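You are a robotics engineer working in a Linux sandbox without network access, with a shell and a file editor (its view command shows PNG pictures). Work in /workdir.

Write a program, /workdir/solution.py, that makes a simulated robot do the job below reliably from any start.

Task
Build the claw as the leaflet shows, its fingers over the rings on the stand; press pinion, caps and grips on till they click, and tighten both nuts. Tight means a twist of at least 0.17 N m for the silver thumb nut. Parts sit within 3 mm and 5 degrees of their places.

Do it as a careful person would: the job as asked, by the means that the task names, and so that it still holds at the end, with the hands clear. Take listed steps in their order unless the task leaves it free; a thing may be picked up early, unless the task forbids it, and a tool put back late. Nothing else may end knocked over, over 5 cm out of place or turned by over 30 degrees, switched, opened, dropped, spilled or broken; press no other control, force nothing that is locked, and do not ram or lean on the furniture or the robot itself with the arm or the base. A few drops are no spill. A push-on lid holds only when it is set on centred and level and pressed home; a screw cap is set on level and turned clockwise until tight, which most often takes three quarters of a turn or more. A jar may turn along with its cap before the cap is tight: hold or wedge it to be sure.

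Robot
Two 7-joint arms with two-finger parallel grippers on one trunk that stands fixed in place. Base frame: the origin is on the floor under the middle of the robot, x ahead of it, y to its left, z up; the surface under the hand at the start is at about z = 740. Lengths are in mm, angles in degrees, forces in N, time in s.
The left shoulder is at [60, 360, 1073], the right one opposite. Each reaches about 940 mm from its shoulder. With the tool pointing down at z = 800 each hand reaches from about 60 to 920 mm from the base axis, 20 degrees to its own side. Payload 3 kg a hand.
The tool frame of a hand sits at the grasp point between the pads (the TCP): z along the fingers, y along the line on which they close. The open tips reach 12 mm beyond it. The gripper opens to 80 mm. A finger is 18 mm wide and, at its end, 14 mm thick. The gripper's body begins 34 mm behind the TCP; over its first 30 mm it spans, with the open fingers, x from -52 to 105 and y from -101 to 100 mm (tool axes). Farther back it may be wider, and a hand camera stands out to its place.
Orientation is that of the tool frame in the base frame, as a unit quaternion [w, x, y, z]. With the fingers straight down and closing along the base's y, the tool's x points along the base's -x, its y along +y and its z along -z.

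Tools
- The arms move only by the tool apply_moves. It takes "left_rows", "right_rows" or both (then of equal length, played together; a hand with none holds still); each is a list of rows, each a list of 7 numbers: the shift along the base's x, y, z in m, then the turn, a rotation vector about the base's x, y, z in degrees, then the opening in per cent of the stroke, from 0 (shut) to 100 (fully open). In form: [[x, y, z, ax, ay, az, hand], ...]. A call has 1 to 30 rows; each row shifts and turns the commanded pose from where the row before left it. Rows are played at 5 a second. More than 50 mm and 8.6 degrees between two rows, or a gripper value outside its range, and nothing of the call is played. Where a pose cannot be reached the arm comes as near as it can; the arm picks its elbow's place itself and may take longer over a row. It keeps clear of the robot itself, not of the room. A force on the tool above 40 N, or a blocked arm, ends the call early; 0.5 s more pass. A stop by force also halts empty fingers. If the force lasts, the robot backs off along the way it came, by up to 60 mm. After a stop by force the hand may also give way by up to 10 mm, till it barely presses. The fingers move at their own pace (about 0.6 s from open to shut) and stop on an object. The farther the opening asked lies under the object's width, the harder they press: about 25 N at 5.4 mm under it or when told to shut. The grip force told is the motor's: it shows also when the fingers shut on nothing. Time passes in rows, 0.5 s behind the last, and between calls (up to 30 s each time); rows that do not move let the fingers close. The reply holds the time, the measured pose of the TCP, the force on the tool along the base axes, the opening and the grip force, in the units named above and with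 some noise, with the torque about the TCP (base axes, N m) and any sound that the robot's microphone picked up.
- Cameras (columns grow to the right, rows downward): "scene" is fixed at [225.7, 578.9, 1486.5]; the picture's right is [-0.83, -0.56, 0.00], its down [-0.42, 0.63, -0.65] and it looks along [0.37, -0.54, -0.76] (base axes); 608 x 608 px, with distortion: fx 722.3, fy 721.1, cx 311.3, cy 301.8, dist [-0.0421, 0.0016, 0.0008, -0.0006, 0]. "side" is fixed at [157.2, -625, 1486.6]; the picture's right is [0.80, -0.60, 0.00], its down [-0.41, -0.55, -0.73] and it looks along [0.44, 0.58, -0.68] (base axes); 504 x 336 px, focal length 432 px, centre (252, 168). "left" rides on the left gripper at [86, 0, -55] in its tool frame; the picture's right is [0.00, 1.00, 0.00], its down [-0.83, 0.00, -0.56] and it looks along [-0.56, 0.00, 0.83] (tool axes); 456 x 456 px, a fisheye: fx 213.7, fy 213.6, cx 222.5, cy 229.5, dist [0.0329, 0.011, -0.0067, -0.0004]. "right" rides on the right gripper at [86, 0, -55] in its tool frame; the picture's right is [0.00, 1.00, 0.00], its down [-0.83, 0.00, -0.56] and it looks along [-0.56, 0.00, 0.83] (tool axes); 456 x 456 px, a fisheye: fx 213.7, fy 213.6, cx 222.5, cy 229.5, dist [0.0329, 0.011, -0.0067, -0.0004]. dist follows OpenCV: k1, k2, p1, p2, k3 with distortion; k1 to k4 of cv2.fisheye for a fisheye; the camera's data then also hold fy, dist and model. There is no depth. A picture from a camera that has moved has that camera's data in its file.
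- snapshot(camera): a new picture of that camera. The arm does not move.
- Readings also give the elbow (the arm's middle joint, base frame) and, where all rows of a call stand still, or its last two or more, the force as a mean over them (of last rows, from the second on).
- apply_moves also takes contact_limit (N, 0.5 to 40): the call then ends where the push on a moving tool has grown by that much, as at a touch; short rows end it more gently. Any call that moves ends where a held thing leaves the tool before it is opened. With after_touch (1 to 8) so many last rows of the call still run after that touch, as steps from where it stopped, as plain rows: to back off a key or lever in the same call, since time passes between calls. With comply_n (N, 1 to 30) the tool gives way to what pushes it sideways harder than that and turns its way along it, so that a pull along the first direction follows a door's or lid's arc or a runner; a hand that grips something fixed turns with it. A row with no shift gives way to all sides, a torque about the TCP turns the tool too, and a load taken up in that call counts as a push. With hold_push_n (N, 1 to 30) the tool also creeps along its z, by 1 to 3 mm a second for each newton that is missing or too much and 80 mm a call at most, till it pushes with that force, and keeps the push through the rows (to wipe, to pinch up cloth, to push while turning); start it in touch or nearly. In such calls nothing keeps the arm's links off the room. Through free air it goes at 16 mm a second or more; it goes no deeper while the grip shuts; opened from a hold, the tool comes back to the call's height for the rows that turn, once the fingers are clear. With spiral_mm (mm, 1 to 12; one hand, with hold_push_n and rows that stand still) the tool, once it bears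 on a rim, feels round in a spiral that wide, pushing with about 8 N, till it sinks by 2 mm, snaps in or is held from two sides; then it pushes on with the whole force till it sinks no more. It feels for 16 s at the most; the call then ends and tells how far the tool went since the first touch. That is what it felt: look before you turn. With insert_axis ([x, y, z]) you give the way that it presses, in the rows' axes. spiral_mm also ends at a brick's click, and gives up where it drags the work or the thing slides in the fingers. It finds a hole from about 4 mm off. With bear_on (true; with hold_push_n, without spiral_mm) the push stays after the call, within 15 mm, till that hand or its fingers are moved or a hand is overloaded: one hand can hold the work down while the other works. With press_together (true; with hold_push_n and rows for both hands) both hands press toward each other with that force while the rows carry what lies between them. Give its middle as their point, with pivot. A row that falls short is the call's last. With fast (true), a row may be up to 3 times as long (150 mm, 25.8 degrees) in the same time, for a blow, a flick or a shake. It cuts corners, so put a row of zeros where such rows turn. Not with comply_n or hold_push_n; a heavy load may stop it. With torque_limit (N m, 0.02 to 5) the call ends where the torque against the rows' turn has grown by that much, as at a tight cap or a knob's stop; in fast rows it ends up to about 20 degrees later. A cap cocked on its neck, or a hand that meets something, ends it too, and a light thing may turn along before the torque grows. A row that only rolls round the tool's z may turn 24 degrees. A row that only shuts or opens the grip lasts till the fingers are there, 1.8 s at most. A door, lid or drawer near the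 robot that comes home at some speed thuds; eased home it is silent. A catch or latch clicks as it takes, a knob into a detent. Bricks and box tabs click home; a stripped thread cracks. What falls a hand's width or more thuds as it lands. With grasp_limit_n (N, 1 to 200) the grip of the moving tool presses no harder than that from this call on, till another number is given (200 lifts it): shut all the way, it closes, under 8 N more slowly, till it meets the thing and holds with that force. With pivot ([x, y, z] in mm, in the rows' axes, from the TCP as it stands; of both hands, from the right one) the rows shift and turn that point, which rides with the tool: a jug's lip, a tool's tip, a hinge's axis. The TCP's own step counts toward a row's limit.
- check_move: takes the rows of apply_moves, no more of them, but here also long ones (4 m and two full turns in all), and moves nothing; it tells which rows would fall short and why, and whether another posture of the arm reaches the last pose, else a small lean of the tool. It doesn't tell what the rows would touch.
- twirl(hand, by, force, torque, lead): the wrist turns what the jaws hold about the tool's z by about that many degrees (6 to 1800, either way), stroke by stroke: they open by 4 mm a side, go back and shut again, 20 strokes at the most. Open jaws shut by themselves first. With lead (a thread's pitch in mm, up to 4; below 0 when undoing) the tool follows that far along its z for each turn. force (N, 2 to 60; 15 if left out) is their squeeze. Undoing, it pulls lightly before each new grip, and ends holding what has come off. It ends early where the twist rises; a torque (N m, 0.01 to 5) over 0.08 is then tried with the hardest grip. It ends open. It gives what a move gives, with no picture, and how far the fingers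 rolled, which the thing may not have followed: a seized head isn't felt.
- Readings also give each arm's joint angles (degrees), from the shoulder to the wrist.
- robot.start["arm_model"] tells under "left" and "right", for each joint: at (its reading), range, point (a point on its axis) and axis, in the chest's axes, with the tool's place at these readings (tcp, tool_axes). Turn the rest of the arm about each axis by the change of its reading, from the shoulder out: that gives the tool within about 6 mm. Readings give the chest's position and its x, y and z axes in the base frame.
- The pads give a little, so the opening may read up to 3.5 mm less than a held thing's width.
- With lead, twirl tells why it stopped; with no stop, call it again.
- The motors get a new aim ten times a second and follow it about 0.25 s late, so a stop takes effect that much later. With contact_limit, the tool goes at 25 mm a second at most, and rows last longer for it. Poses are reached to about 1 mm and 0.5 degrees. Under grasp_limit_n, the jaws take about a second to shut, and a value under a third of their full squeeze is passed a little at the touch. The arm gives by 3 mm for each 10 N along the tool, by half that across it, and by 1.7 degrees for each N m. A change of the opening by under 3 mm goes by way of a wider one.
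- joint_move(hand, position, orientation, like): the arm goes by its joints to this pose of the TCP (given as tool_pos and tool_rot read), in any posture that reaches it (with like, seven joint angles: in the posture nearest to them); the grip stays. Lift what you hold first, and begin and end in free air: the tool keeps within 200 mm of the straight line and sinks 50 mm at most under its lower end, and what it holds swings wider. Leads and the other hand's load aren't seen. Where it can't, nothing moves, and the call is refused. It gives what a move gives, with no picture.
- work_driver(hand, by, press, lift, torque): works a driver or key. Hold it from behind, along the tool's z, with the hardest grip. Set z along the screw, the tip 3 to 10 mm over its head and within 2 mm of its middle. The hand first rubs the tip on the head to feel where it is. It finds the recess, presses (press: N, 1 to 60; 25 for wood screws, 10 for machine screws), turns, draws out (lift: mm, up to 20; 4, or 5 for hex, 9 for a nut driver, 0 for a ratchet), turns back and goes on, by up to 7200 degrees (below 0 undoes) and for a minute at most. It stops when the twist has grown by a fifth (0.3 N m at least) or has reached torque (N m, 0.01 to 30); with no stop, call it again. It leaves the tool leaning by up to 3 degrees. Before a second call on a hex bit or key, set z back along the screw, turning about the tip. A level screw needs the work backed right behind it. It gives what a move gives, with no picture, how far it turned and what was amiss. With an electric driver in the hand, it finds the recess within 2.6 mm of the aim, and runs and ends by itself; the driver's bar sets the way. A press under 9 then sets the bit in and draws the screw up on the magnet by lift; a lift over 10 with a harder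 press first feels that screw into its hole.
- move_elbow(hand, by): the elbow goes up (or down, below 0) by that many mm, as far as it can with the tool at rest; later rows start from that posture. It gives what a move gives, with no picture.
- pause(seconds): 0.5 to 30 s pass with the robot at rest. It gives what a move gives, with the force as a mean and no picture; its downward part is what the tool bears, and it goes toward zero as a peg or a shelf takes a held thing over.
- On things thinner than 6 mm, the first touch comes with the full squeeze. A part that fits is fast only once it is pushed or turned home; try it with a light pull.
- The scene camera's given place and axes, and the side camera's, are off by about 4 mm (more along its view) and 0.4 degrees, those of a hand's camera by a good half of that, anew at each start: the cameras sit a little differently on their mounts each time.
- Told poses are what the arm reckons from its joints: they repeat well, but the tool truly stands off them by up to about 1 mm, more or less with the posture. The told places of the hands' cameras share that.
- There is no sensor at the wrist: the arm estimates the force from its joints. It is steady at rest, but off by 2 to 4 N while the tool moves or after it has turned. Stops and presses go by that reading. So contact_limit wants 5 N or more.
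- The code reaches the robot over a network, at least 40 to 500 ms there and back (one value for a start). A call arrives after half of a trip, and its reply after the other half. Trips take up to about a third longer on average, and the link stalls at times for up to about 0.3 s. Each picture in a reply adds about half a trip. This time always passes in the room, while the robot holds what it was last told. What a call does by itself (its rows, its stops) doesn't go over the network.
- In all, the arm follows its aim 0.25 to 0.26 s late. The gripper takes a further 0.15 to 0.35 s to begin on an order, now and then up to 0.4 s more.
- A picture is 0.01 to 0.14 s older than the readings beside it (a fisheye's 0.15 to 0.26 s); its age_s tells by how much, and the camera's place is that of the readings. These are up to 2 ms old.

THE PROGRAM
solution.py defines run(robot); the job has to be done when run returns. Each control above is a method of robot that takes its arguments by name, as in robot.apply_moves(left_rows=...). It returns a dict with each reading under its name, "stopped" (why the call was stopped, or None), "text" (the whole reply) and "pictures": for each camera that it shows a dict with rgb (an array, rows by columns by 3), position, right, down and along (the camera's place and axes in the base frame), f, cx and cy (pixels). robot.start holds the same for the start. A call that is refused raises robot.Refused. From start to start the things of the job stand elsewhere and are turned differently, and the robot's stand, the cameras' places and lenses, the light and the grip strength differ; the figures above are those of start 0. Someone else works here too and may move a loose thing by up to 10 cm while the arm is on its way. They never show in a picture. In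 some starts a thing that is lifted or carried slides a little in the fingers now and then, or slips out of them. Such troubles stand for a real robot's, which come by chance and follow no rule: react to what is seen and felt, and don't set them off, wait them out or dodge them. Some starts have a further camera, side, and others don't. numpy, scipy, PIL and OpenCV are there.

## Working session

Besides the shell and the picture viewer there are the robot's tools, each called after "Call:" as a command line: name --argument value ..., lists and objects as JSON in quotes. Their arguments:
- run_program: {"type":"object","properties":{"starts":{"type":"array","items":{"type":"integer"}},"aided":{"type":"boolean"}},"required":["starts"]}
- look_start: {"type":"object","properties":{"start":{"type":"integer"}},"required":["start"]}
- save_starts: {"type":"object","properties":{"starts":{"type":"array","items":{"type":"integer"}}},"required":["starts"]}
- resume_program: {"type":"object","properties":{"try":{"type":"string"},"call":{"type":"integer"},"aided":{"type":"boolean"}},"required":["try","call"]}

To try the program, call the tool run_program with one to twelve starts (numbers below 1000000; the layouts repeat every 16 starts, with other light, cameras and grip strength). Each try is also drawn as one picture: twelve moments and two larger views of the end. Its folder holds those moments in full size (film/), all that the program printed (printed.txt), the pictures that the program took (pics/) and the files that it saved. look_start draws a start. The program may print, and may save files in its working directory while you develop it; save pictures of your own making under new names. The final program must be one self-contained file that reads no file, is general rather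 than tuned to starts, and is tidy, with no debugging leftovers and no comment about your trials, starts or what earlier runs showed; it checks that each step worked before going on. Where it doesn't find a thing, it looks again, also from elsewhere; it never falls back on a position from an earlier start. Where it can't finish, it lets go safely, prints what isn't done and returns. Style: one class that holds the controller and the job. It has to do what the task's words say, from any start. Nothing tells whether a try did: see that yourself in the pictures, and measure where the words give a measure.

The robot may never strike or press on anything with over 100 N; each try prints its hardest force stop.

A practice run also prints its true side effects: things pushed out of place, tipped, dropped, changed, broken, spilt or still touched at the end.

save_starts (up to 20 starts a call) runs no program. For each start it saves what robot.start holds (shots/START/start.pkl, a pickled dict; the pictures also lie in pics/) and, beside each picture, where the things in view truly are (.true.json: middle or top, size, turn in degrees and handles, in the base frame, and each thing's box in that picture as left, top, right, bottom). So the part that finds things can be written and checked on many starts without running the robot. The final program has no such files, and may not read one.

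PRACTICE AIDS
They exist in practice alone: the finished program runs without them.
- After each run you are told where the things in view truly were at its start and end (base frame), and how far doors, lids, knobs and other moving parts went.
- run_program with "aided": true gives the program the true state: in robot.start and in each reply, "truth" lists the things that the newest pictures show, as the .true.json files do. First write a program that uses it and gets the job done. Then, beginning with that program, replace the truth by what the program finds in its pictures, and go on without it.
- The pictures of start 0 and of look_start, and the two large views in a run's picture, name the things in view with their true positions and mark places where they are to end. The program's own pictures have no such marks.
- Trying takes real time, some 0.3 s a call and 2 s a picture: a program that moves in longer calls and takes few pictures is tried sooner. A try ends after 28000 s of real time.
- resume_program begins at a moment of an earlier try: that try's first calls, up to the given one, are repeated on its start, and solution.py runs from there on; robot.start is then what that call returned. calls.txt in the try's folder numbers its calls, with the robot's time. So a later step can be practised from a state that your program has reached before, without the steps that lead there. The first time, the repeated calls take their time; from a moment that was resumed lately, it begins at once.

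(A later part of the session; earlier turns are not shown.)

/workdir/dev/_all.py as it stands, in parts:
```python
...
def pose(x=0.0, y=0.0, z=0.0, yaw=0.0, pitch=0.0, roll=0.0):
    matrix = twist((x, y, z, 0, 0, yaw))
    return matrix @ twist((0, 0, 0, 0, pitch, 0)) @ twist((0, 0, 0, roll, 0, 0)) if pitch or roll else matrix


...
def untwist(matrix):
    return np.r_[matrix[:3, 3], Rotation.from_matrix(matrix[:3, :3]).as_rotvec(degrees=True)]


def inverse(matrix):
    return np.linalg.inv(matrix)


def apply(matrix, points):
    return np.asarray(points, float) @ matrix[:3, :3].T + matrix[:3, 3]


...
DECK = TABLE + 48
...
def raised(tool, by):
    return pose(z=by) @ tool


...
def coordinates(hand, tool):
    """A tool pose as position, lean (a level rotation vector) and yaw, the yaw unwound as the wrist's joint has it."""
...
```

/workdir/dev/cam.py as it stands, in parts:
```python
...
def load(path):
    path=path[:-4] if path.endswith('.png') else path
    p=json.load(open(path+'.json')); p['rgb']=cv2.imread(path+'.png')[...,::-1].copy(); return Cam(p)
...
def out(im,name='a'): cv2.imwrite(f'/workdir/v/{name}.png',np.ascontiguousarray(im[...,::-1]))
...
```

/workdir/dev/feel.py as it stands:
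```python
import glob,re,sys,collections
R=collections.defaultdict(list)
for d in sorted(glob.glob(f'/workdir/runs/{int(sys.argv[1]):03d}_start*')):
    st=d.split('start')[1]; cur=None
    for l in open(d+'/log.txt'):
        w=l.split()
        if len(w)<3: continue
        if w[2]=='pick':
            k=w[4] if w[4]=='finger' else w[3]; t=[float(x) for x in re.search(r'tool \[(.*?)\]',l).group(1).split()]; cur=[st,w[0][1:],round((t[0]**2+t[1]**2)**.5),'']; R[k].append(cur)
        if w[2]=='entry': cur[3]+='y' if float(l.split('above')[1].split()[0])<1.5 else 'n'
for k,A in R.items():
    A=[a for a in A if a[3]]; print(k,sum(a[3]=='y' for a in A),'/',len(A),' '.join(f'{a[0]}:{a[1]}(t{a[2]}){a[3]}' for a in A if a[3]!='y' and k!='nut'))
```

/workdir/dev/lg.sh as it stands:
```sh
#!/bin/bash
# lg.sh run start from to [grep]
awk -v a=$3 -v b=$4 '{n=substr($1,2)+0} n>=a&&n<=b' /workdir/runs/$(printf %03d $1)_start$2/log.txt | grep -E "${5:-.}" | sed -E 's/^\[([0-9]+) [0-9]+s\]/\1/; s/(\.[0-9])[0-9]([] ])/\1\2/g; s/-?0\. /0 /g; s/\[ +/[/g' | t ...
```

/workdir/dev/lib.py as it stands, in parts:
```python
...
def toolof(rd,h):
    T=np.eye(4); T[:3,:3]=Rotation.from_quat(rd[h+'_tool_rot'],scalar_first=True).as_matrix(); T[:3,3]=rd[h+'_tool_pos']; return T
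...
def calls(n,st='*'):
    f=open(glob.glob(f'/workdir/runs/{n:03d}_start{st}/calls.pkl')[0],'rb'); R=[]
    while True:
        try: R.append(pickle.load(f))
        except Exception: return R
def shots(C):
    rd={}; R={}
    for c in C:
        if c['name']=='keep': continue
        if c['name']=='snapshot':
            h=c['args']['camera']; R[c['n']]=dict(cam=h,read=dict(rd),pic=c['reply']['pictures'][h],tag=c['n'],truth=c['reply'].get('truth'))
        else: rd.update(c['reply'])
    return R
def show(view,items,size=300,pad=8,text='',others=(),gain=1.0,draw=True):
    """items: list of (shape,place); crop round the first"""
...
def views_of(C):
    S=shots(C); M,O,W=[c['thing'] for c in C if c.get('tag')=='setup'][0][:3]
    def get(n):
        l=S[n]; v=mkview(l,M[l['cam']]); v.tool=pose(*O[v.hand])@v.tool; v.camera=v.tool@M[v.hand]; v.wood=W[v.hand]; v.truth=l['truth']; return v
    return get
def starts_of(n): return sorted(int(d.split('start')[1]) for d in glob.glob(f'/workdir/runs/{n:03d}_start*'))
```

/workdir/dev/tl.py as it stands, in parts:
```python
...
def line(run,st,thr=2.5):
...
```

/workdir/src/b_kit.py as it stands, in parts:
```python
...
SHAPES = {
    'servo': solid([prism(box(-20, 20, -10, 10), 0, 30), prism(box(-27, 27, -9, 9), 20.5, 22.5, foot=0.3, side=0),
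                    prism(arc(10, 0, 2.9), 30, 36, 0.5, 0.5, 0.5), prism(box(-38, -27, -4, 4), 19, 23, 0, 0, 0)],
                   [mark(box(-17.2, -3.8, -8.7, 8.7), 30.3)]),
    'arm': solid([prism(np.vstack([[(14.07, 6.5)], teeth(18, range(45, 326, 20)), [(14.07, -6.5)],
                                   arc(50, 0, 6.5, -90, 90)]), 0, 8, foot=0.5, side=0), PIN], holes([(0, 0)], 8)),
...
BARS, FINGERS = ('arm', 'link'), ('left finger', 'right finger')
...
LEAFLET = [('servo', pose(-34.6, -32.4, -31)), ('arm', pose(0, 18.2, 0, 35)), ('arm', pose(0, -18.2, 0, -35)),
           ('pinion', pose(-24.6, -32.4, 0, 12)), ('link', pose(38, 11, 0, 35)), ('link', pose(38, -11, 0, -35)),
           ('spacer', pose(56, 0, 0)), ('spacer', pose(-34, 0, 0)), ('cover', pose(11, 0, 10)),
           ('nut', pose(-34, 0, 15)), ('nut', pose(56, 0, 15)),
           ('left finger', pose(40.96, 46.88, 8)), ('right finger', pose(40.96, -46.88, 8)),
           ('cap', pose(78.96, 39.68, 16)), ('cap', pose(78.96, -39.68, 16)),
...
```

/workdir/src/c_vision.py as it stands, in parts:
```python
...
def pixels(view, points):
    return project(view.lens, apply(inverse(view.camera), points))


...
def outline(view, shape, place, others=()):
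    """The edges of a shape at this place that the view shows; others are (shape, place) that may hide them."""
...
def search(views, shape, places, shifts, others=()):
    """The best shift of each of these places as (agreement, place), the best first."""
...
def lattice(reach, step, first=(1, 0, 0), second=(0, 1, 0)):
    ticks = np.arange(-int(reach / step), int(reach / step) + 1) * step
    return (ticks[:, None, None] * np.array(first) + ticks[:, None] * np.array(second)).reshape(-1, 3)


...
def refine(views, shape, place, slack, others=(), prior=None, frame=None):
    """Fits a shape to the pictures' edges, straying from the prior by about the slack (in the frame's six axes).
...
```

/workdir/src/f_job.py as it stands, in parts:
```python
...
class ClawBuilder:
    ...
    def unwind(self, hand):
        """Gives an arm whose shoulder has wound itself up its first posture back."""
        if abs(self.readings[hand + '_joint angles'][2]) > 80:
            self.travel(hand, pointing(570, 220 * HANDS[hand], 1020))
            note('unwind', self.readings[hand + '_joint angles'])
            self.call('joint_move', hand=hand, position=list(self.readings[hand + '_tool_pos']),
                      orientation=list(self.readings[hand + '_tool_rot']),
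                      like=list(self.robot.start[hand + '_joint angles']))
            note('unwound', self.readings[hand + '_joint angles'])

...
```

```bash
cd /workdir; cp -r src dev/src_v2; cat > dev/ev.sh <<'EOF'
#!/bin/bash
# ev.sh RUN [starts]: notable events
r=$(printf %03d $1); shift
for s in ${@:-$(ls -d /workdir/runs/${r}_start* | sed 's/.*start//' | sort -n)}; do echo "== $s: $(grep -E "SETBACK|relocate|drawn|unwind|straighten|REFUSED|END" /workdir/runs/${r}_start$s/log.txt | sed -E 's/^\[([0-9]+) [0-9]+s\]/\1/; s/SETBACK (the )?/!/; s/ \[.*//; s/ (left|right)$//' | cut -c1-70 | tr '\n' ';')"; done
EOF
chmod +x dev/ev.sh; dev/ev.sh 13; python dev/feel.py 13; grep -h refound runs/013_*/log.txt | cut -c1-90
```

```text
== 16: 44 !servo has slid too far in the jaws;350 straighten arm -2.58 0;361 !left finger is not where it was seen;505 straighten left finger -2.59 0;514 straighten left finger -1.98 0;523 straighten left finger -1.35 0;532 straighten left finger -2.19 0;541 straighten left finger -1.5 0;546 END True;
== 17: 336 straighten link -3.06 -0.77;340 relocate inf;494 straighten left finger -2.17 0;504 straighten right finger 2.64 0;515 straighten right finger 1.29 0;521 END True;
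== 18: 34 relocate inf;194 relocate inf;373 straighten left finger -1.36 0;382 straighten left finger -1.5 0;391 straighten left finger -1.31 0;400 straighten left finger -1.48 0;409 straighten left finger -1.23 0;439 !cap is not where it was seen;547 straighten left finger -2.56 0;556 straighten left finger -1.29 0;565 straighten left finger -1.87 0;574 straighten left finger -2.39 0;583 straighten left finger -2.25 0;588 END True;
== 20: 124 relocate inf;368 straighten left finger -1.3 0;436 relocate inf;436 !jaws find no good hold on the part;436 relocate inf;436 !jaws find no good hold on the part;436 relocate inf;436 !jaws find no good hold on the part;436 relocate inf;436 !jaws find no good hold on the part;436 relocate inf;436 !jaws find no good hold on the part;436 relocate inf;436 !jaws find no good hold on the part;436 relocate inf;436 !jaws find no good hold on the part;436 relocate inf;436 !jaws find no good hold on the part;436 relocate inf;436 !jaws find no good hold on the part;436 relocate inf;436 !jaws find no good hold on the part;437 END False;
== 21: 251 relocate inf;341 straighten link -1.49 -0.2;345 relocate inf;374 relocate inf;468 unwind;510 straighten left finger -3.17 0;519 straighten left finger -3.18 0;528 straighten left finger -3.53 0;537 straighten left finger -3.28 0;546 straighten left finger -3.14 0;550 !fingers do not stay over the rings;557 straighten left finger -3.08 0;566 straighten left finger -3.47 0;575 straighten left finger -3.26 0;584 straighten left finger -3.46 0;593 straighten left finger -3.45 0;597 !fingers do not stay over the rings;604 straighten left finger -2.69 0;613 straighten left finger -3.19 0;622 straighten left finger -3.04 0;631 straighten left finger -3.16 0;640 straighten left finger -3.28 0;644 !fingers do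 not stay over the rings;651 straighten left finger -3.4 0;660 straighten left finger -3.51 0;669 straighten left finger -3.1 0;678 straighten left finger -2.89 0;687 straighten left finger -3.19 0;691 !fingers do not stay over the rings;698 straighten left finger -3.29 0;707 straighten left finger -3.34 0;716 straighten left finger -3.19 0;725 straighten left finger -3.44 0;734 straighten left finger -3.03 0;738 !fingers do not stay over the rings;745 straighten left finger -3.26 0;
== 23: 266 !nut lies otherwise than it seemed;267 relocate inf;373 straighten left finger -2.13 0;384 straighten left finger -1.37 0;395 straighten left finger -1.51 0;406 straighten left finger -1.38 0;450 !cap is not where it was seen;551 END True;
== 24: 43 !servo is not where it was seen;272 !nut has shifted in the jaws;281 !stopped in row 15 (right hand): the arm was blocked (forearm on s;374 straighten left finger -1.29 0;378 relocate inf;407 unwind;425 !stopped in row 17 (right hand): the arm was blocked (forearm on s;443 unwind;462 unwind;522 !grip does not go onto its place;535 straighten right finger 2.86 0;544 straighten right finger 2.24 0;553 straighten right finger 1.94 0;562 straighten right finger 1.81 0;571 straighten right finger 1.58 0;616 straighten left finger 1.56 0;625 straighten left finger 1.25 0;634 straighten left finger 1.9 0;643 straighten left finger 1.43 0;652 straighten left finger 1.83 0;657 END True;
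== 25: 135 relocate inf;152 drawn;360 straighten link -2.52 -1.31;399 straighten left finger -1.5 0;403 relocate 49.87;418 !right finger lies otherwise than it seemed;462 !left hand fell short of its goal;479 !left hand fell short of its goal;496 !left hand fell short of its goal;513 !left hand fell short of its goal;530 !left hand fell short of its goal;541 !cap lies otherwise than it seemed;543 unwind;633 straighten right finger 1.58 0;644 straighten right finger 2.73 0;655 straighten right finger 2.43 0;661 END True;
== 26: 51 drawn;54 relocate inf;127 !jaws met something beside the pinion;186 !spacer is not where it was seen;309 relocate inf;398 !left finger lies otherwise than it seemed;427 straighten left finger -3.08 0;436 straighten left finger -1.55 0;445 straighten left finger -2.17 0;454 straighten left finger -1.37 0;463 straighten left finger -1.41 0;590 straighten left finger -1.81 0;599 straighten left finger -2.57 0;608 straighten left finger -2.22 0;613 END True;
== 27: 135 relocate inf;140 drawn;278 !nut is not tight;375 !nut is not tight;412 straighten link 2.83 0.76;422 straighten link -2.5 -1.05;568 straighten left finger -1.31 0;578 straighten right finger 1.62 0;587 straighten right finger 2.29 0;596 straighten right finger 2.45 0;605 straighten right finger 2.29 0;610 END True;
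== 28: 330 straighten link -2.32 -0.86;360 straighten left finger -2.32 0;487 straighten right finger 3.18 0;498 straighten right finger 2.53 0;509 straighten right finger 1.42 0;520 straighten right finger 2.37 0;531 straighten right finger 2.65 0;537 END True;
== 31: 42 !stopped in row 11 (right hand): the held thing left the tool; the ;49 relocate inf;66 !servo is not where it was seen;138 relocate inf;403 straighten left finger -1.63 0;412 straighten left finger -1.29 0;421 straighten left finger -1.27 0;430 straighten left finger -1.4 0;439 straighten left finger -1.4 0;479 !cap lies otherwise than it seemed;569 straighten left finger -3.51 0;578 straighten left finger -1.97 0;587 straighten left finger -2.18 0;596 straighten left finger -2.17 0;605 straighten left finger -2.78 0;609 !fingers do not stay over the rings;616 straighten left finger -2.64 0;625 straighten left finger -2.34 0;634 straighten left finger -3.05 0;643 straighten left finger -2.82 0;652 straighten left finger -1.98 0;656 !fingers do not stay over the rings;663 straighten left finger -2.23 0;672 straighten left finger -3.6 0;681 straighten left finger -2.35 0;690 straighten left finger -3.58 0;699 straighten left finger -2.25 0;704 END True;
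servo 9 / 12 20:34(t0)ny 26:67(t0)ny 31:66(t0)ny
arm 24 / 24 
pinion 12 / 12 
link 24 / 24 
spacer 24 / 24 
cover 12 / 12 
nut 24 / 24 
finger 23 / 24 25:364(t0)nny
cap 47 / 47 
grip 21 / 23 23:500(t0)nny 24:479(t35)nnnnnnn
[572 1149s] refound [-0.64  0.19  0.35  0.    0.   -0.03] 0.32
[547 1091s] refound [-0.51  0.78 -0.08  0.    0.   -0.21] 0.25
[614 1351s] refound [-0.71 -0.48 -0.11  0.    0.    0.13] 0.27
[463 1065s] refound [-0.47  0.57 -0.01  0.    0.   -0.28] 0.31
[577 1189s] refound [-0.06 -0.46  0.04  0.   -0.    0.1 ] 0.24
[683 1580s] refound [ -5.8    6.57  -0.31   0.     0.   -38.25] 0.11
[687 1688s] refound [ 0.07  0.85 -0.07  0.    0.   -0.24] 0.23
[639 1456s] refound [-0.02 -1.15  0.02  0.   -0.    0.13] 0.24
[636 1483s] refound [-0.32 -0.18  0.05  0.    0.   -0.06] 0.29
[563 1130s] refound [-42.93  -1.63   0.12   0.     0.     1.79] 0.14
[730 1592s] refound [ 115.9  -650.65   -0.45    0.      0.     -5.53] 0.04
```

View /workdir/runs/013_start16/film.png

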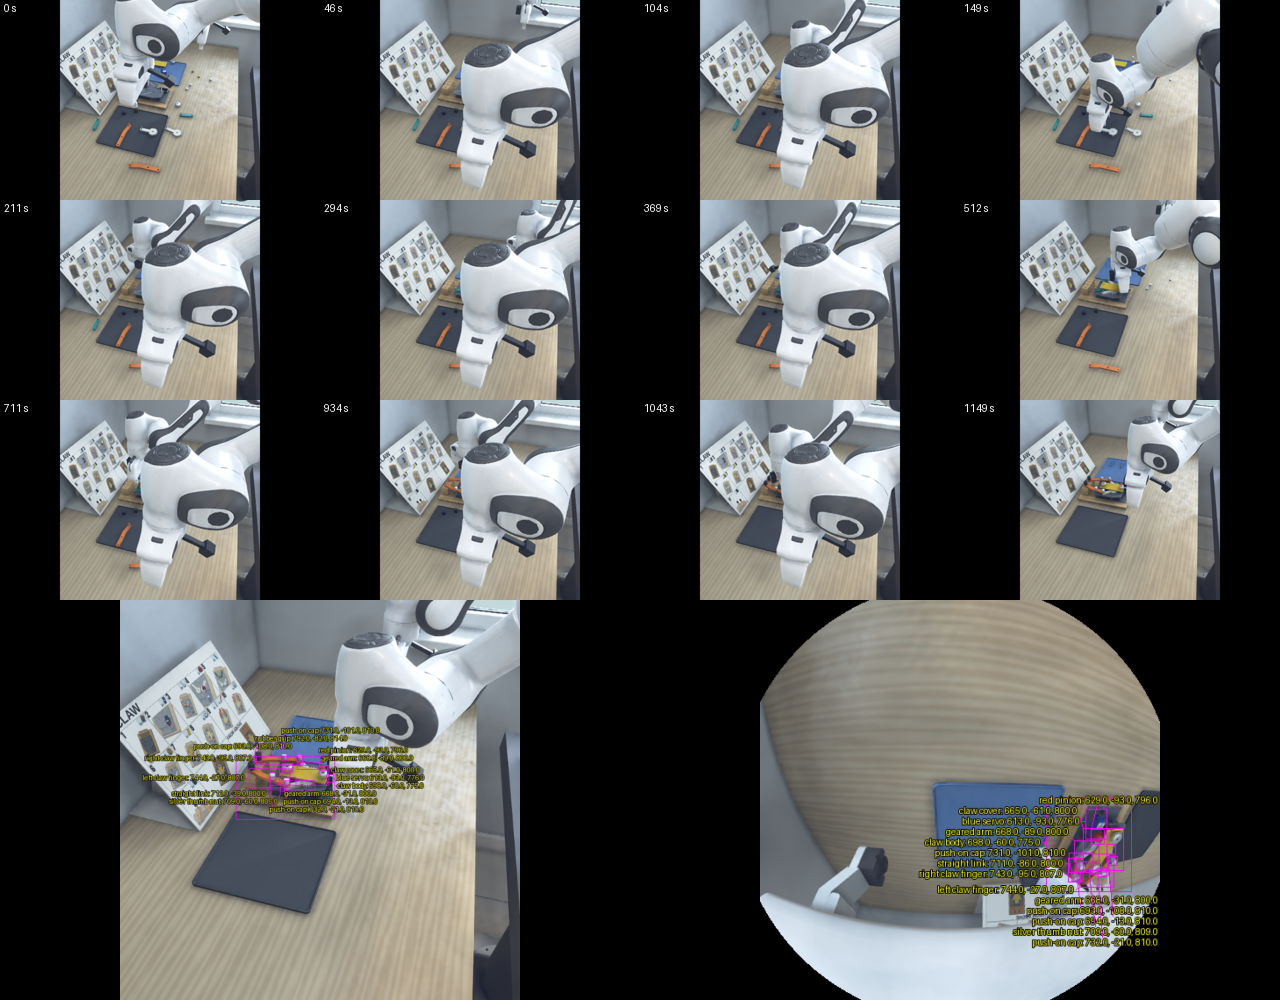

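```bash
cd /workdir/dev; ./lg.sh 13 21 335 548 "=====|line up|straighten|built (left|right) f" | cut -c1-120 | tail -52; python tl.py 13 21 31 24 28 16
```

```text
336 line up [('arm', np.float64(-0.2)), ('arm', np.float64(0.3)), ('link', np.float64(-1.5)), ('link', np.float64(-0.1))
341 straighten link -1.4 -0.2 left [-0.4 -0.1 0.0 0.2 -0.0 -0.3 ] 4.1
345 line up [('arm', np.float64(-0.2)), ('arm', np.float64(0.3)), ('link', np.float64(-0.3)), ('link', np.float64(-0.0))
372 built left finger [0.1 0.0 0 -0.9] 0.66
372 ===== 12 right finger
374 built left finger [-0.2 -0.2 0 -0.7] 0.7
374 line up [('left finger', np.float64(-1.0)), ('arm', np.float64(0.2)), ('link', np.float64(-0.1))]
402 built right finger [-0.3 0.1 0 -0.5] 0.75
402 ===== 13 cap
411 built left finger [-0.3 -0.3 0 -0.7] 0.77
418 ===== 14 cap
427 built right finger [-0.5 0.1 0 -0.8] 0.75
434 ===== 15 cap
443 built left finger [-0.0 -0.4 0 -0.7] 0.75
450 ===== 16 cap
459 built right finger [-0.3 -0.0 0 -0.6] 0.75
466 ===== 17 grip
478 built left finger [0.3 -0.5 0 -0.5] 0.65
485 ===== 18 grip
495 built right finger [-0.2 -0.1 0 -0.3 ] 0.69
505 built left finger [1.7 -0.6 0 -1.2] 0.66
505 built right finger [0.7 0.0 0 -0.3] 0.7
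505 line up [('left finger', np.float64(-3.2)), ('right finger', np.float64(0.1))]
510 straighten left finger -3.1 0 left [0 0.5 -0.5 -0.1 0.0 -0.1] 12.2
514 built left finger [1.8 -1.0 0 -0.8] 0.65
514 built right finger [0.8 0.1 0 -0.3] 0.68
514 line up [('left finger', np.float64(-3.2)), ('right finger', np.float64(0.3))]
519 straighten left finger -3.1 0 left [-0.5 0.0 -0.1 0.1 0.0 0.2] 12.2
523 built left finger [2.1 -1. 0 -1.0] 0.64
523 built right finger [0.5 0.0 0 -0.3] 0.69
523 line up [('left finger', np.float64(-3.5)), ('right finger', np.float64(-0.0))]
528 straighten left finger -3.5 0 left [-0.4 -0.3 -0.7 -0.4 -0.1 0.0] 12.2
532 built left finger [1.9 -0.7 0 -1.1] 0.65
532 built right finger [0.8 0.1 0 -0.2] 0.68
532 line up [('left finger', np.float64(-3.3)), ('right finger', np.float64(0.3))]
537 straighten left finger -3.2 0 left [-0.6 -0.0 0.3 -0.0 -0.1 0.1] 12.2
541 built left finger [1.8 -0.7 0 -1.1] 0.67
541 built right finger [1.0 0.1 0 -0.2] 0.71
541 line up [('left finger', np.float64(-3.1)), ('right finger', np.float64(0.5))]
546 straighten left finger -3.1 0 left [-0.5 -0.2 0.7 0.1 -0.3 0.4 ] 12.2
21 
31 472(13 cap) linkL -3; 509(15 cap) armL -4; 569(18 grip) armL 0
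24 
28 199(9 nut) stand [2. 5. 3.]; 268(10 nut) stand [ 0. -2.  2.]
16 
```

```bash
cd /workdir/dev; ./lg.sh 13 21 495 524 "stand"; cat > t8.py <<'EOF'
from lib import *
run,st,n=map(int,sys.argv[1:4])
C=calls(run,st); V=views_of(C); v=V(n)
S=[c['thing'] for c in C if c.get('tag')=='stand' and c['n']==n][0]
B=[c['thing'] for c in C if c.get('tag')=='built' and c['n']==n]
items=[(SHAPES[k],p) for k,p,_ in B]+[(SHAPES['stand'],S)]
oth=[(SHAPES[k],S@p) for k,p in LEAFLET if k not in FINGERS]
box_=[(SHAPES['cover'],S@pose(90,0,10))]
def sh(draw):
    im=show(v,box_+items,size=620,pad=12,others=oth+[(SHAPES['leaflet'],pose(z=-9999))],draw=False,gain=1.2)
    if draw:
        at=pixels(v,apply(box_[0][1],box_[0][0].points)); lo,hi=at.min(0),at.max(0); c=(lo+hi)/2; k=620/(max(hi-lo)+24)
        for (s,p),col in zip(items,[(0,255,0)]*len(B)+[(255,0,255)]):
            for q in 310-k*(outline(v,s,p,oth).at-c): cv2.circle(im,tuple(np.round(q*16).astype(int)),14,col,-1,cv2.LINE_AA,4)
    return im
out(np.hstack([sh(0),sh(1)]),'a')
EOF
python t8.py 13 21 514
```

```text
495 stand [0.1 -0.5 0.3] z 0.2 0.61
505 stand [-0.6 0.5 -0.3] z -0.3 0.47
507 stand [0.8 -0.6 0.4] z -0.0 0.48
514 stand [-0.6 0.6 -0.3] z -0.4 0.45
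516 stand [0.7 -0.4 0.4] z 0.0 0.48
523 stand [-0.5 0.7 -0.4] z -0.2 0.45
```

View /workdir/v/a.png

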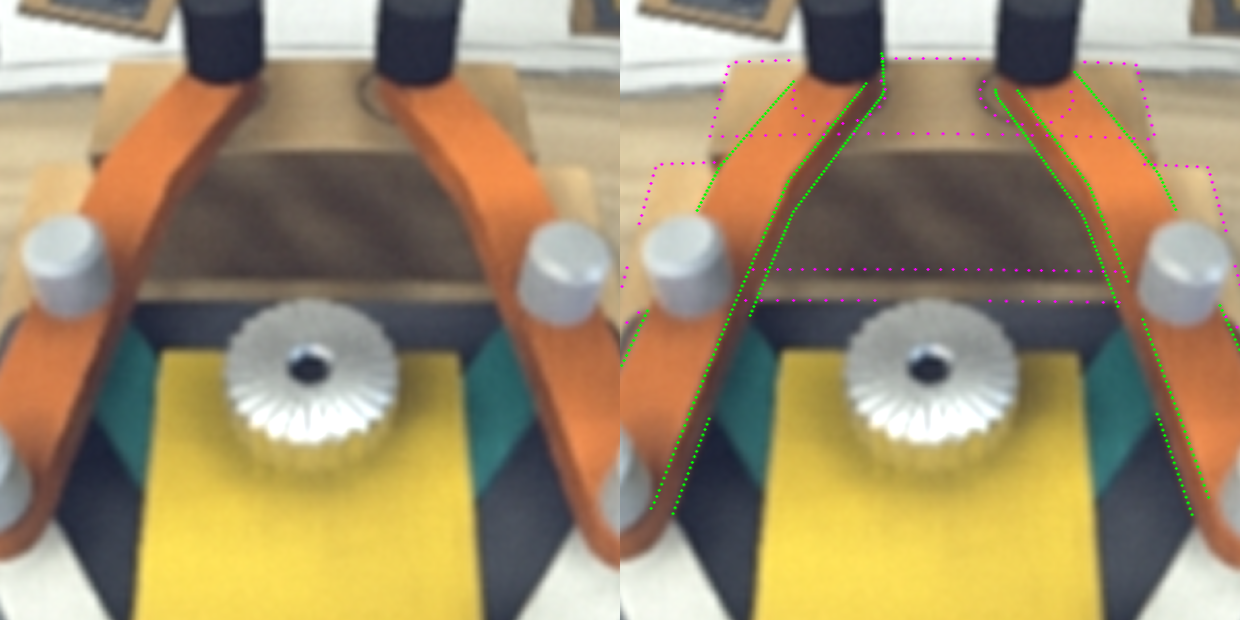

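```bash
cd /workdir/dev; cat > t9.py <<'EOF'
from lib import *
run=int(sys.argv[1])
for st in [int(a) for a in sys.argv[2:]] or starts_of(run):
    C=calls(run,st); V=views_of(C); F=[c for c in C if c.get('tag')=='final']
    if not F: continue
    n=F[0]['n']; ns=[k for k in shots(C) if k<=n][-3:]; vs=[V(k) for k in ns]
    S=[c['thing'] for c in C if c.get('tag')=='stand'][-1]; S=raised(S,DECK-S[2,3])
    oth=lambda S,but=-1:[(SHAPES[k],S@p) for i,(k,p) in enumerate(LEAFLET) if i!=but]
    S3,sh=refine(vs,SHAPES['stand'],S,(2,2,.3,0,0,1),oth(S))
    print(st,vs[0].hand,round(sh,2),'stand singles',*[untwist(inverse(S3@pose(90))@refine([v],SHAPES['stand'],S,(2,2,.3,0,0,1),oth(S))[0]@pose(90))[[0,1,5]].round(1) for v in vs])
    for name,views in (('all',vs),('v0',vs[:1]),('v1',vs[1:2])):
        Sx=refine(views,SHAPES['stand'],S,(2,2,.3,0,0,1),oth(S))[0]; o=[]
        for i in (15,16,17,18):
            k,p=LEAFLET[i]; s0=search(views,SHAPES[k],[Sx@p],lattice(4,.5),oth(Sx,i))[0][1]
            q,sh=refine(views,SHAPES[k],s0,(2,2,0,0,0,0),oth(Sx,i)); o.append(f'{(inverse(Sx@p)@q)[:2,3].round(1)} {sh:.2f}')
        print('    ',name,*o)
EOF
python t9.py 13 16 17 18 24 25 26 28 31
```

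```text
16 right 0.57 stand singles [ 0.1 -0.3  0. ] [-0.2  0.1 -0.2] [0.1 0.1 0. ]
     all [0.2 0.5] 0.67 [-0.8 -0.7] 0.60 [ 0.1 -0.1] 0.74 [-1.  -1.5] 0.72
     v0 [0.4 0.6] 0.72 [-0.5 -0.8] 0.76 [0.7 0. ] 0.71 [-0.8 -1.4] 0.79
     v1 [0.2 0.4] 0.74 [-0.3 -0.7] 0.62 [ 0.1 -0.1] 0.81 [-0.8 -1.4] 0.66
17 right 0.53 stand singles [-0.1 -0.2 -0. ] [ 0.3  0.3 -0. ] [ 0.5  0.  -0.1]
     all [-0.   0.4] 0.66 [-0.1 -0.8] 0.56 [-0.3 -0.2] 0.77 [-0.5  0.5] 0.72
     v0 [0.1 0.5] 0.68 [ 0.1 -0.8] 0.72 [-0.3 -0.2] 0.78 [-0.3  0.6] 0.64
     v1 [-0.2  0.6] 0.76 [-0.1 -0.7] 0.62 [-0.4 -0.1] 0.81 [-0.5  0.5] 0.79
18 left 0.42 stand singles [-0.1  0.   0. ] [ 0.3 -0.4  0.1] [ 0.1  0.1 -0.1]
     all [0.1 0.5] 0.51 [-1.  -1.1] 0.60 [ 0.  -1.6] 0.68 [-0.8 -1.5] 0.64
     v0 [0.2 0.7] 0.64 [-0.7 -1. ] 0.65 [-0.1 -1.3] 0.67 [-1.  -1.4] 0.70
     v1 [0.1 0.6] 0.62 [-1.5 -0.9] 0.66 [-0.  -1.4] 0.73 [-1.  -1.6] 0.57
24 left 0.5 stand singles [-0.  -0.1 -0.1] [-0.2 -0.2  0.1] [ 0.2  0.1 -0.1]
     all [ 0.2 -0.2] 0.56 [-0.  0.] 0.63 [1.1 3.6] 0.64 [-0.4  1.9] 0.75
     v0 [0.5 0.1] 0.71 [ 0.3 -0.1] 0.68 [0.7 3.5] 0.68 [-0.6  2.1] 0.74
     v1 [0.5 0.1] 0.60 [-0.   0.5] 0.68 [0.9 4.1] 0.64 [-0.7  2.5] 0.76
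25 right 0.43 stand singles [-0.2  0.1  0. ] [0.4 0.6 0.1] [ 0.3 -0.4  0.1]
     all [-0.8  1.8] 0.54 [ 0.1 -0.2] 0.47 [-1.   0.9] 0.71 [-0.3  1. ] 0.63
     v0 [0.  1.8] 0.63 [ 0.5 -0.3] 0.71 [-1.1  0.8] 0.73 [-0.4  0.9] 0.71
     v1 [-0.9  2.3] 0.68 [-0.1 -0.3] 0.55 [-1.   1.1] 0.79 [-0.  1.] 0.64
26 left 0.36 stand singles [-0.1  0.3  0.1] [ 0.2 -0.4  0.3] [ 0.7 -0.2 -0.2]
     all [0.2 0.1] 0.44 [-0.5 -1.9] 0.52 [ 0.1 -0.3] 0.63 [-0.6 -1.5] 0.66
     v0 [0.8 0.3] 0.69 [-0.2 -1.8] 0.62 [-0.2 -0.4] 0.63 [-0.8 -1.7] 0.70
     v1 [0.6 0.3] 0.60 [-0.9 -1.7] 0.67 [ 0.5 -0.4] 0.75 [-0.5 -1.8] 0.70
28 right 0.55 stand singles [0.  0.  0.1] [0.  0.6 0. ] [ 0.  -0.2  0. ]
     all [-0.7  1. ] 0.69 [ 0.  -0.6] 0.58 [-1.   1.2] 0.77 [-0.3  1.5] 0.75
     v0 [-0.4  1.2] 0.76 [ 0.3 -0.8] 0.74 [-0.5  1.1] 0.80 [-0.1  1.3] 0.81
     v1 [-0.7  1.4] 0.76 [ 0.1 -0.6] 0.62 [-0.6  1.2] 0.78 [0.  1.4] 0.82
31 left 0.54 stand singles [-0.1 -0.1 -0.1] [ 0.  -0.4  0.1] [ 0.1  0.2 -0.1]
     all [0.1 0.3] 0.61 [-1.1 -1.1] 0.63 [-0.1 -2.1] 0.80 [-1.1 -0.7] 0.78
     v0 [0.3 0.6] 0.78 [-0.7 -1.1] 0.75 [ 0.2 -1.8] 0.77 [-0.6 -0.5] 0.80
     v1 [0.4 0.4] 0.71 [-1.4 -1.5] 0.68 [ 0.2 -2. ] 0.83 [-0.9 -0.7] 0.77
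```

```bash
cd /workdir/dev; ./lg.sh 13 24 258 290 | cut -c1-140; grep STOPPED ../runs/013_start24/log.txt; ./lg.sh 13 24 405 428 "pick|unw|SETB"; ./lg.sh 13 25 418 470 "pick|put|SETB|reloc"; cat > jt.py <<'EOF'
from lib import *
run,st,a,b=map(int,sys.argv[1:5]); h=sys.argv[5]; last=None
for c in calls(run,st):
    if c['name'] not in('keep','snapshot') and a<=c['n']<=b:
        r=c['reply']; j=np.array(r[h+'_joint angles'])
        if last is None or np.abs(j-last).max()>8: print(c['n'],c['name'][:5],coordinates(h,toolof(r,h)).round().astype(int),j.round().astype(int),np.round(r[h+'_elbow']).astype(int), r['text'].split('\n')[-1][:150] if 'short' in r['text'] else ''); last=j
EOF
python jt.py 13 24 255 285 right; echo; python jt.py 13 24 405 428 right; echo;  python jt.py 13 25 440 464 left
```

```text
259 yaw 174.2 39.5
260 twist [True, True, True, True] 171.4 [-34.2 0.4 32.5]
263 stand [-0.3 0.2 -0.1] z -0.3 0.53
263 built nut [-0.0 -0.1 -0.3 0 ] 0.5
263 ===== 10 nut
263 pick nut right cost 10.2 at [554. -268. 740.] grasp [0 0 16.5] tool [0 0 48.] open 10 10
265 loose [0.1 -0.2 0 0 0 0 ] 0.6 0.63
267 loose [0.1 0.1 0 0 0 0 ] 0.6 0.6
269 shut [0.2 0.0 -0.2 0.3 0.1 -0.1 ] w 22.6
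272 held [0.0 0.0 0.5 0.0 0.0 0 ] 0.1 w 22.3
272 SETBACK the nut has shifted in the jaws
276 put down [470 -20 740.] lean 0.0 above 3.2
280 ===== 10 nut
280 pick nut left cost 1.5 at [470 -20 740.] grasp [0 0 16.5] tool [0 0 -90.] open 10 10
281 STOPPED stopped in row 15 (right hand): the arm was blocked (forearm on something outside); the commanded pose is now the measured one
281 SETBACK stopped in row 15 (right hand): the arm was blocked (forearm on something outside); the commanded pose is now the measured one
281 ===== 10 nut
281 pick nut left cost 1.8 at [470 -20 740.] grasp [0 0 16.5] tool [0 0 -54.] open 10 10
283 loose [1.4 2.0 0 0 0 0 ] 0.5 0.44
285 loose [0.2 -0.2 0 0 0 0 ] 0.4 0.37
287 shut [0.7 -0.1 0.4 0.1 -0.0 -0.4] w 22.6
290 held [-0.0 -0.0 -0.1 -0.0 -0.0 0 ] 0.5 w 22.6
290 stand [0.2 -0.1 0.0] z 0.3 0.6
[281 612s] STOPPED stopped in row 15 (right hand): the arm was blocked (forearm on something outside); the commanded pose is now the measured one
[425 946s] STOPPED stopped in row 17 (right hand): the arm was blocked (forearm on something outside); the commanded pose is now the measured one
405 pick cap right cost 25.8 at [781. -64. 740.] grasp [0 0 19.1] tool [20 -2. 84.] open 6 10
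407 unwind [-79.0, 0.3, 94.4, 126.6, -0.3, 53.1, 15.4]
408 unwound [-71.2, 0.0, 86.5, 126.6, 0.1, 53.1, 15.1]
424 pick cap left cost 7.8 at [635. -82. 744.] grasp [0 0 17.4] tool [5. 2. -72.] open 10 10
425 SETBACK stopped in row 17 (right hand): the arm was blocked (forearm on something outside); the commanded pose is now the measured one
425 pick cap left cost 10.3 at [635. -82. 744.] grasp [0 0 18.] tool [0 0 -108.] open 10 10
418 SETBACK the right finger lies otherwise than it seemed
421 pick right finger right cost 2.9 at [369. 43. 740.] grasp [50 9.4 13.3] tool [0 0 23.] open 10 10
437 pick cap right cost 0.7 at [725. -174. 744.] grasp [0 0 14.5] tool [0 0 60.] open 10 10
453 pick cap left cost 0.7 at [470 -20 740.] grasp [0 0 14.5] tool [0 0 -90.] open 10 10
462 SETBACK the left hand fell short of its goal
465 put down [460 25. 740.] lean 0.0 above 0.1
470 pick cap left cost 0.8 at [460 25. 740.] grasp [0 0 14.5] tool [0 0 -90.] open 10 10
255 apply [656  60 820   0   0 188] [  -5   73   63   77  -66   69 -125] [ 378 -315 1130] 
257 apply [656  60 820   0   0 174] [  -5   72   62   77  -64   68 -112] [ 377 -313 1135] 
264 apply [ 555 -268  822    0    0   48] [-50  37  56 132 -53  39  -1] [ 257 -488 1300] 
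268 apply [ 555 -268  756    0    0   48] [-41  44  45 129 -62  34   5] [ 294 -488 1261] 
271 apply [746  56 847   0   0  76] [ 15  78  48  37 -48  77 -33] [ 354 -218 1086] 
274 apply [470 -19 796   0   0  90] [-20  48  57 125 -63  44 -10] [ 332 -384 1252] 
281 apply [ 479 -374  988    0    0    8] [-118   33  117  147  -36   55   17] [  58 -519 1359] 

406 apply [ 479 -374  988    0    0    8] [-118   34  116  147  -37   55   18] [  58 -521 1357] 
407 apply [ 570 -220 1020    0    0    0] [-79   0  94 127   0  53  15] [ 140 -340 1389] 
409 apply [781 -64 824  20  -2  84] [-15  74  56  70 -43  52 -50] [ 383 -377 1118] 
416 apply [770  94 851  15 -13  51] [  9  73  45  54 -46  48  -5] [ 367 -254 1109] 
425 apply [ 483 -406 1000    0    0    0] [-123   33  118  145  -36   56   20] [  45 -518 1358] 

440 apply [ 480  410 1000    0    0    0] [ 63 -40 -67 144 -42  62  25] [  45  555 1335] 
455 apply [470 -20 819   0   0 -90] [ 160  -53 -116  120  -65   52   -7] [ 344  383 1232] 
457 apply [466 -20 776   0   0 -90] [ 160  -63 -117  118  -74   56   -3] [ 365  391 1184] 
462 apply [638 -39 863   0   0 -81] [164 -91 -90  84 -91  90 -13] [ 386  369 1069] chest axes: [[1.0, 0.0001, 0.0], [-0.0001, 1.0, -0.0001], [0.0, 0.0001, 1.0]]
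464 apply [460  25 794   0   0 -90] [ 144  -82 -102  125  -91   75   -1] [ 362  482 1100] 
```

```bash
cd /workdir/dev; cat > t10.py <<'EOF'
from lib import *
run=int(sys.argv[1]); ims=[]
for st in starts_of(run):
    C=[c for c in calls(run,st) if c['name'] not in('keep','snapshot')]
    im=np.full((200,400,3),255,np.uint8); cv2.line(im,(0,100),(400,100),(0,0,0))
    for y in (50,150): cv2.line(im,(0,y),(400,y),(200,200,200))
    o=[]
    for h,col in (('left',(255,0,0)),('right',(0,0,255))):
        P=np.array([(c['n']/1.6,100-c['reply'][h+'_joint angles'][2]/1.2) for c in C])
        cv2.polylines(im,[np.int32(P)],False,col); E=np.array([c['reply'][h+'_elbow'] for c in C]); o+=[np.abs(E[:,1]).max().round(),E[:,2].min().round()]
    for c in C:
        if c['name'] in('joint_move','move_elbow'): cv2.circle(im,(int(c['n']/1.6),190),2,(0,150,0),-1)
    cv2.putText(im,str(st),(2,12),0,.45,(0,0,0)); cv2.rectangle(im,(0,0),(399,199),(0,0,0)); ims.append(im); print(st,*o)
while len(ims)%3: ims.append(ims[0]*0)
out(np.vstack([np.hstack(ims[i:i+3]) for i in range(0,len(ims),3)]),'a')
EOF
python t10.py 13; grep -h unwou ../runs/01[23]*/log.txt
```

```text
16 449.0 1056.0 403.0 1089.0
17 428.0 1134.0 446.0 1132.0
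18 422.0 1158.0 440.0 1080.0
20 390.0 1120.0 489.0 1098.0
21 484.0 1115.0 386.0 1088.0
23 423.0 1163.0 429.0 1126.0
24 513.0 1107.0 521.0 1076.0
25 672.0 1065.0 496.0 1031.0
26 453.0 1022.0 469.0 1044.0
27 427.0 1116.0 414.0 1095.0
28 417.0 1121.0 457.0 1094.0
31 470.0 1183.0 418.0 1107.0
[159 304s] unwound [8.5, 0.1, 6.9, 126.4, -0.4, 53.5, 15.4]
[154 308s] unwound [-109.2, -0.1, 124.5, 126.4, 0.3, 53.5, 15.1]
[173 348s] unwound [9.0, -0.1, 6.4, 126.7, -0.3, 53.2, 15.8]
[469 952s] unwound [-106.1, -0.4, 121.4, 126.2, 0.5, 53.8, 14.9]
[408 908s] unwound [-71.2, 0.0, 86.5, 126.6, 0.1, 53.1, 15.1]
[444 997s] unwound [-86.6, -0.1, 101.8, 126.4, 0.1, 53.5, 15.3]
[463 1042s] unwound [10.9, 0.1, 4.4, 126.4, 0.8, 53.4, 14.7]
[544 1362s] unwound [15.5, 0.1, -0.1, 126.5, -0.6, 53.4, 15.6]
```

View /workdir/v/a.png

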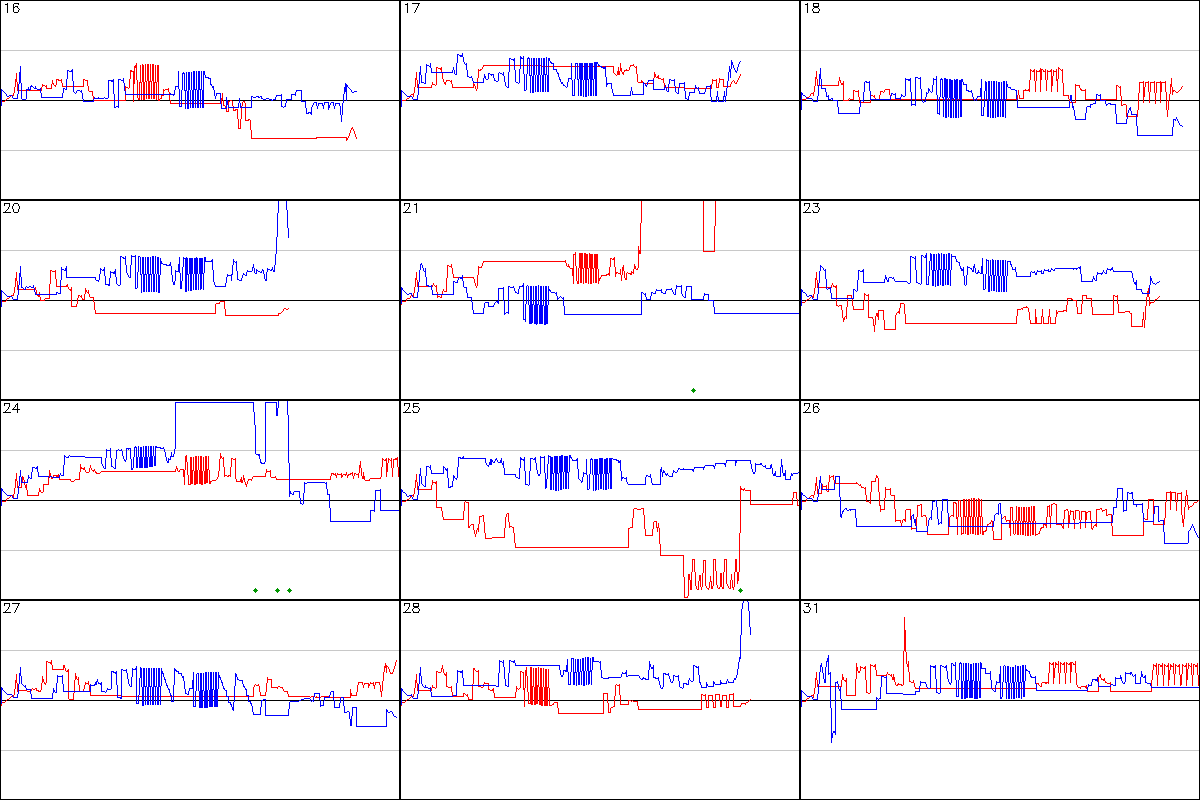

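```bash
cd /workdir/dev; python - <<'EOF'
from lib import *
ims=[]
for st in (8,14,0,5):
    d=pickle.load(open(f'/workdir/shots/{st}/start.pkl','rb')); p=d['pictures']['scene']; im=p['rgb'].copy()
    Rm=np.array([p['right'],p['down'],p['along']]); K=np.array([[p['f'],0,p['cx']],[0,p.get('fy',p['f']),p['cy']],[0,0,1]])
    for y in (-550,-600,-650,-700):
        P=np.array([(x,y,740.) for x in range(300,1200,50)]); q=cv2.projectPoints((P-p['position'])@Rm.T,np.zeros(3),np.zeros(3),K,np.array(p.get('dist',[0]*5),float))[0][:,0]
        for a in q: cv2.circle(im,tuple(np.int32(a)),1,(255,0,0) if y==-600 else (0,0,255),-1)
    ims.append(im)
out(np.vstack([np.hstack(ims[:2]),np.hstack(ims[2:])]),'a')
EOF
```

```text
(no output)
```

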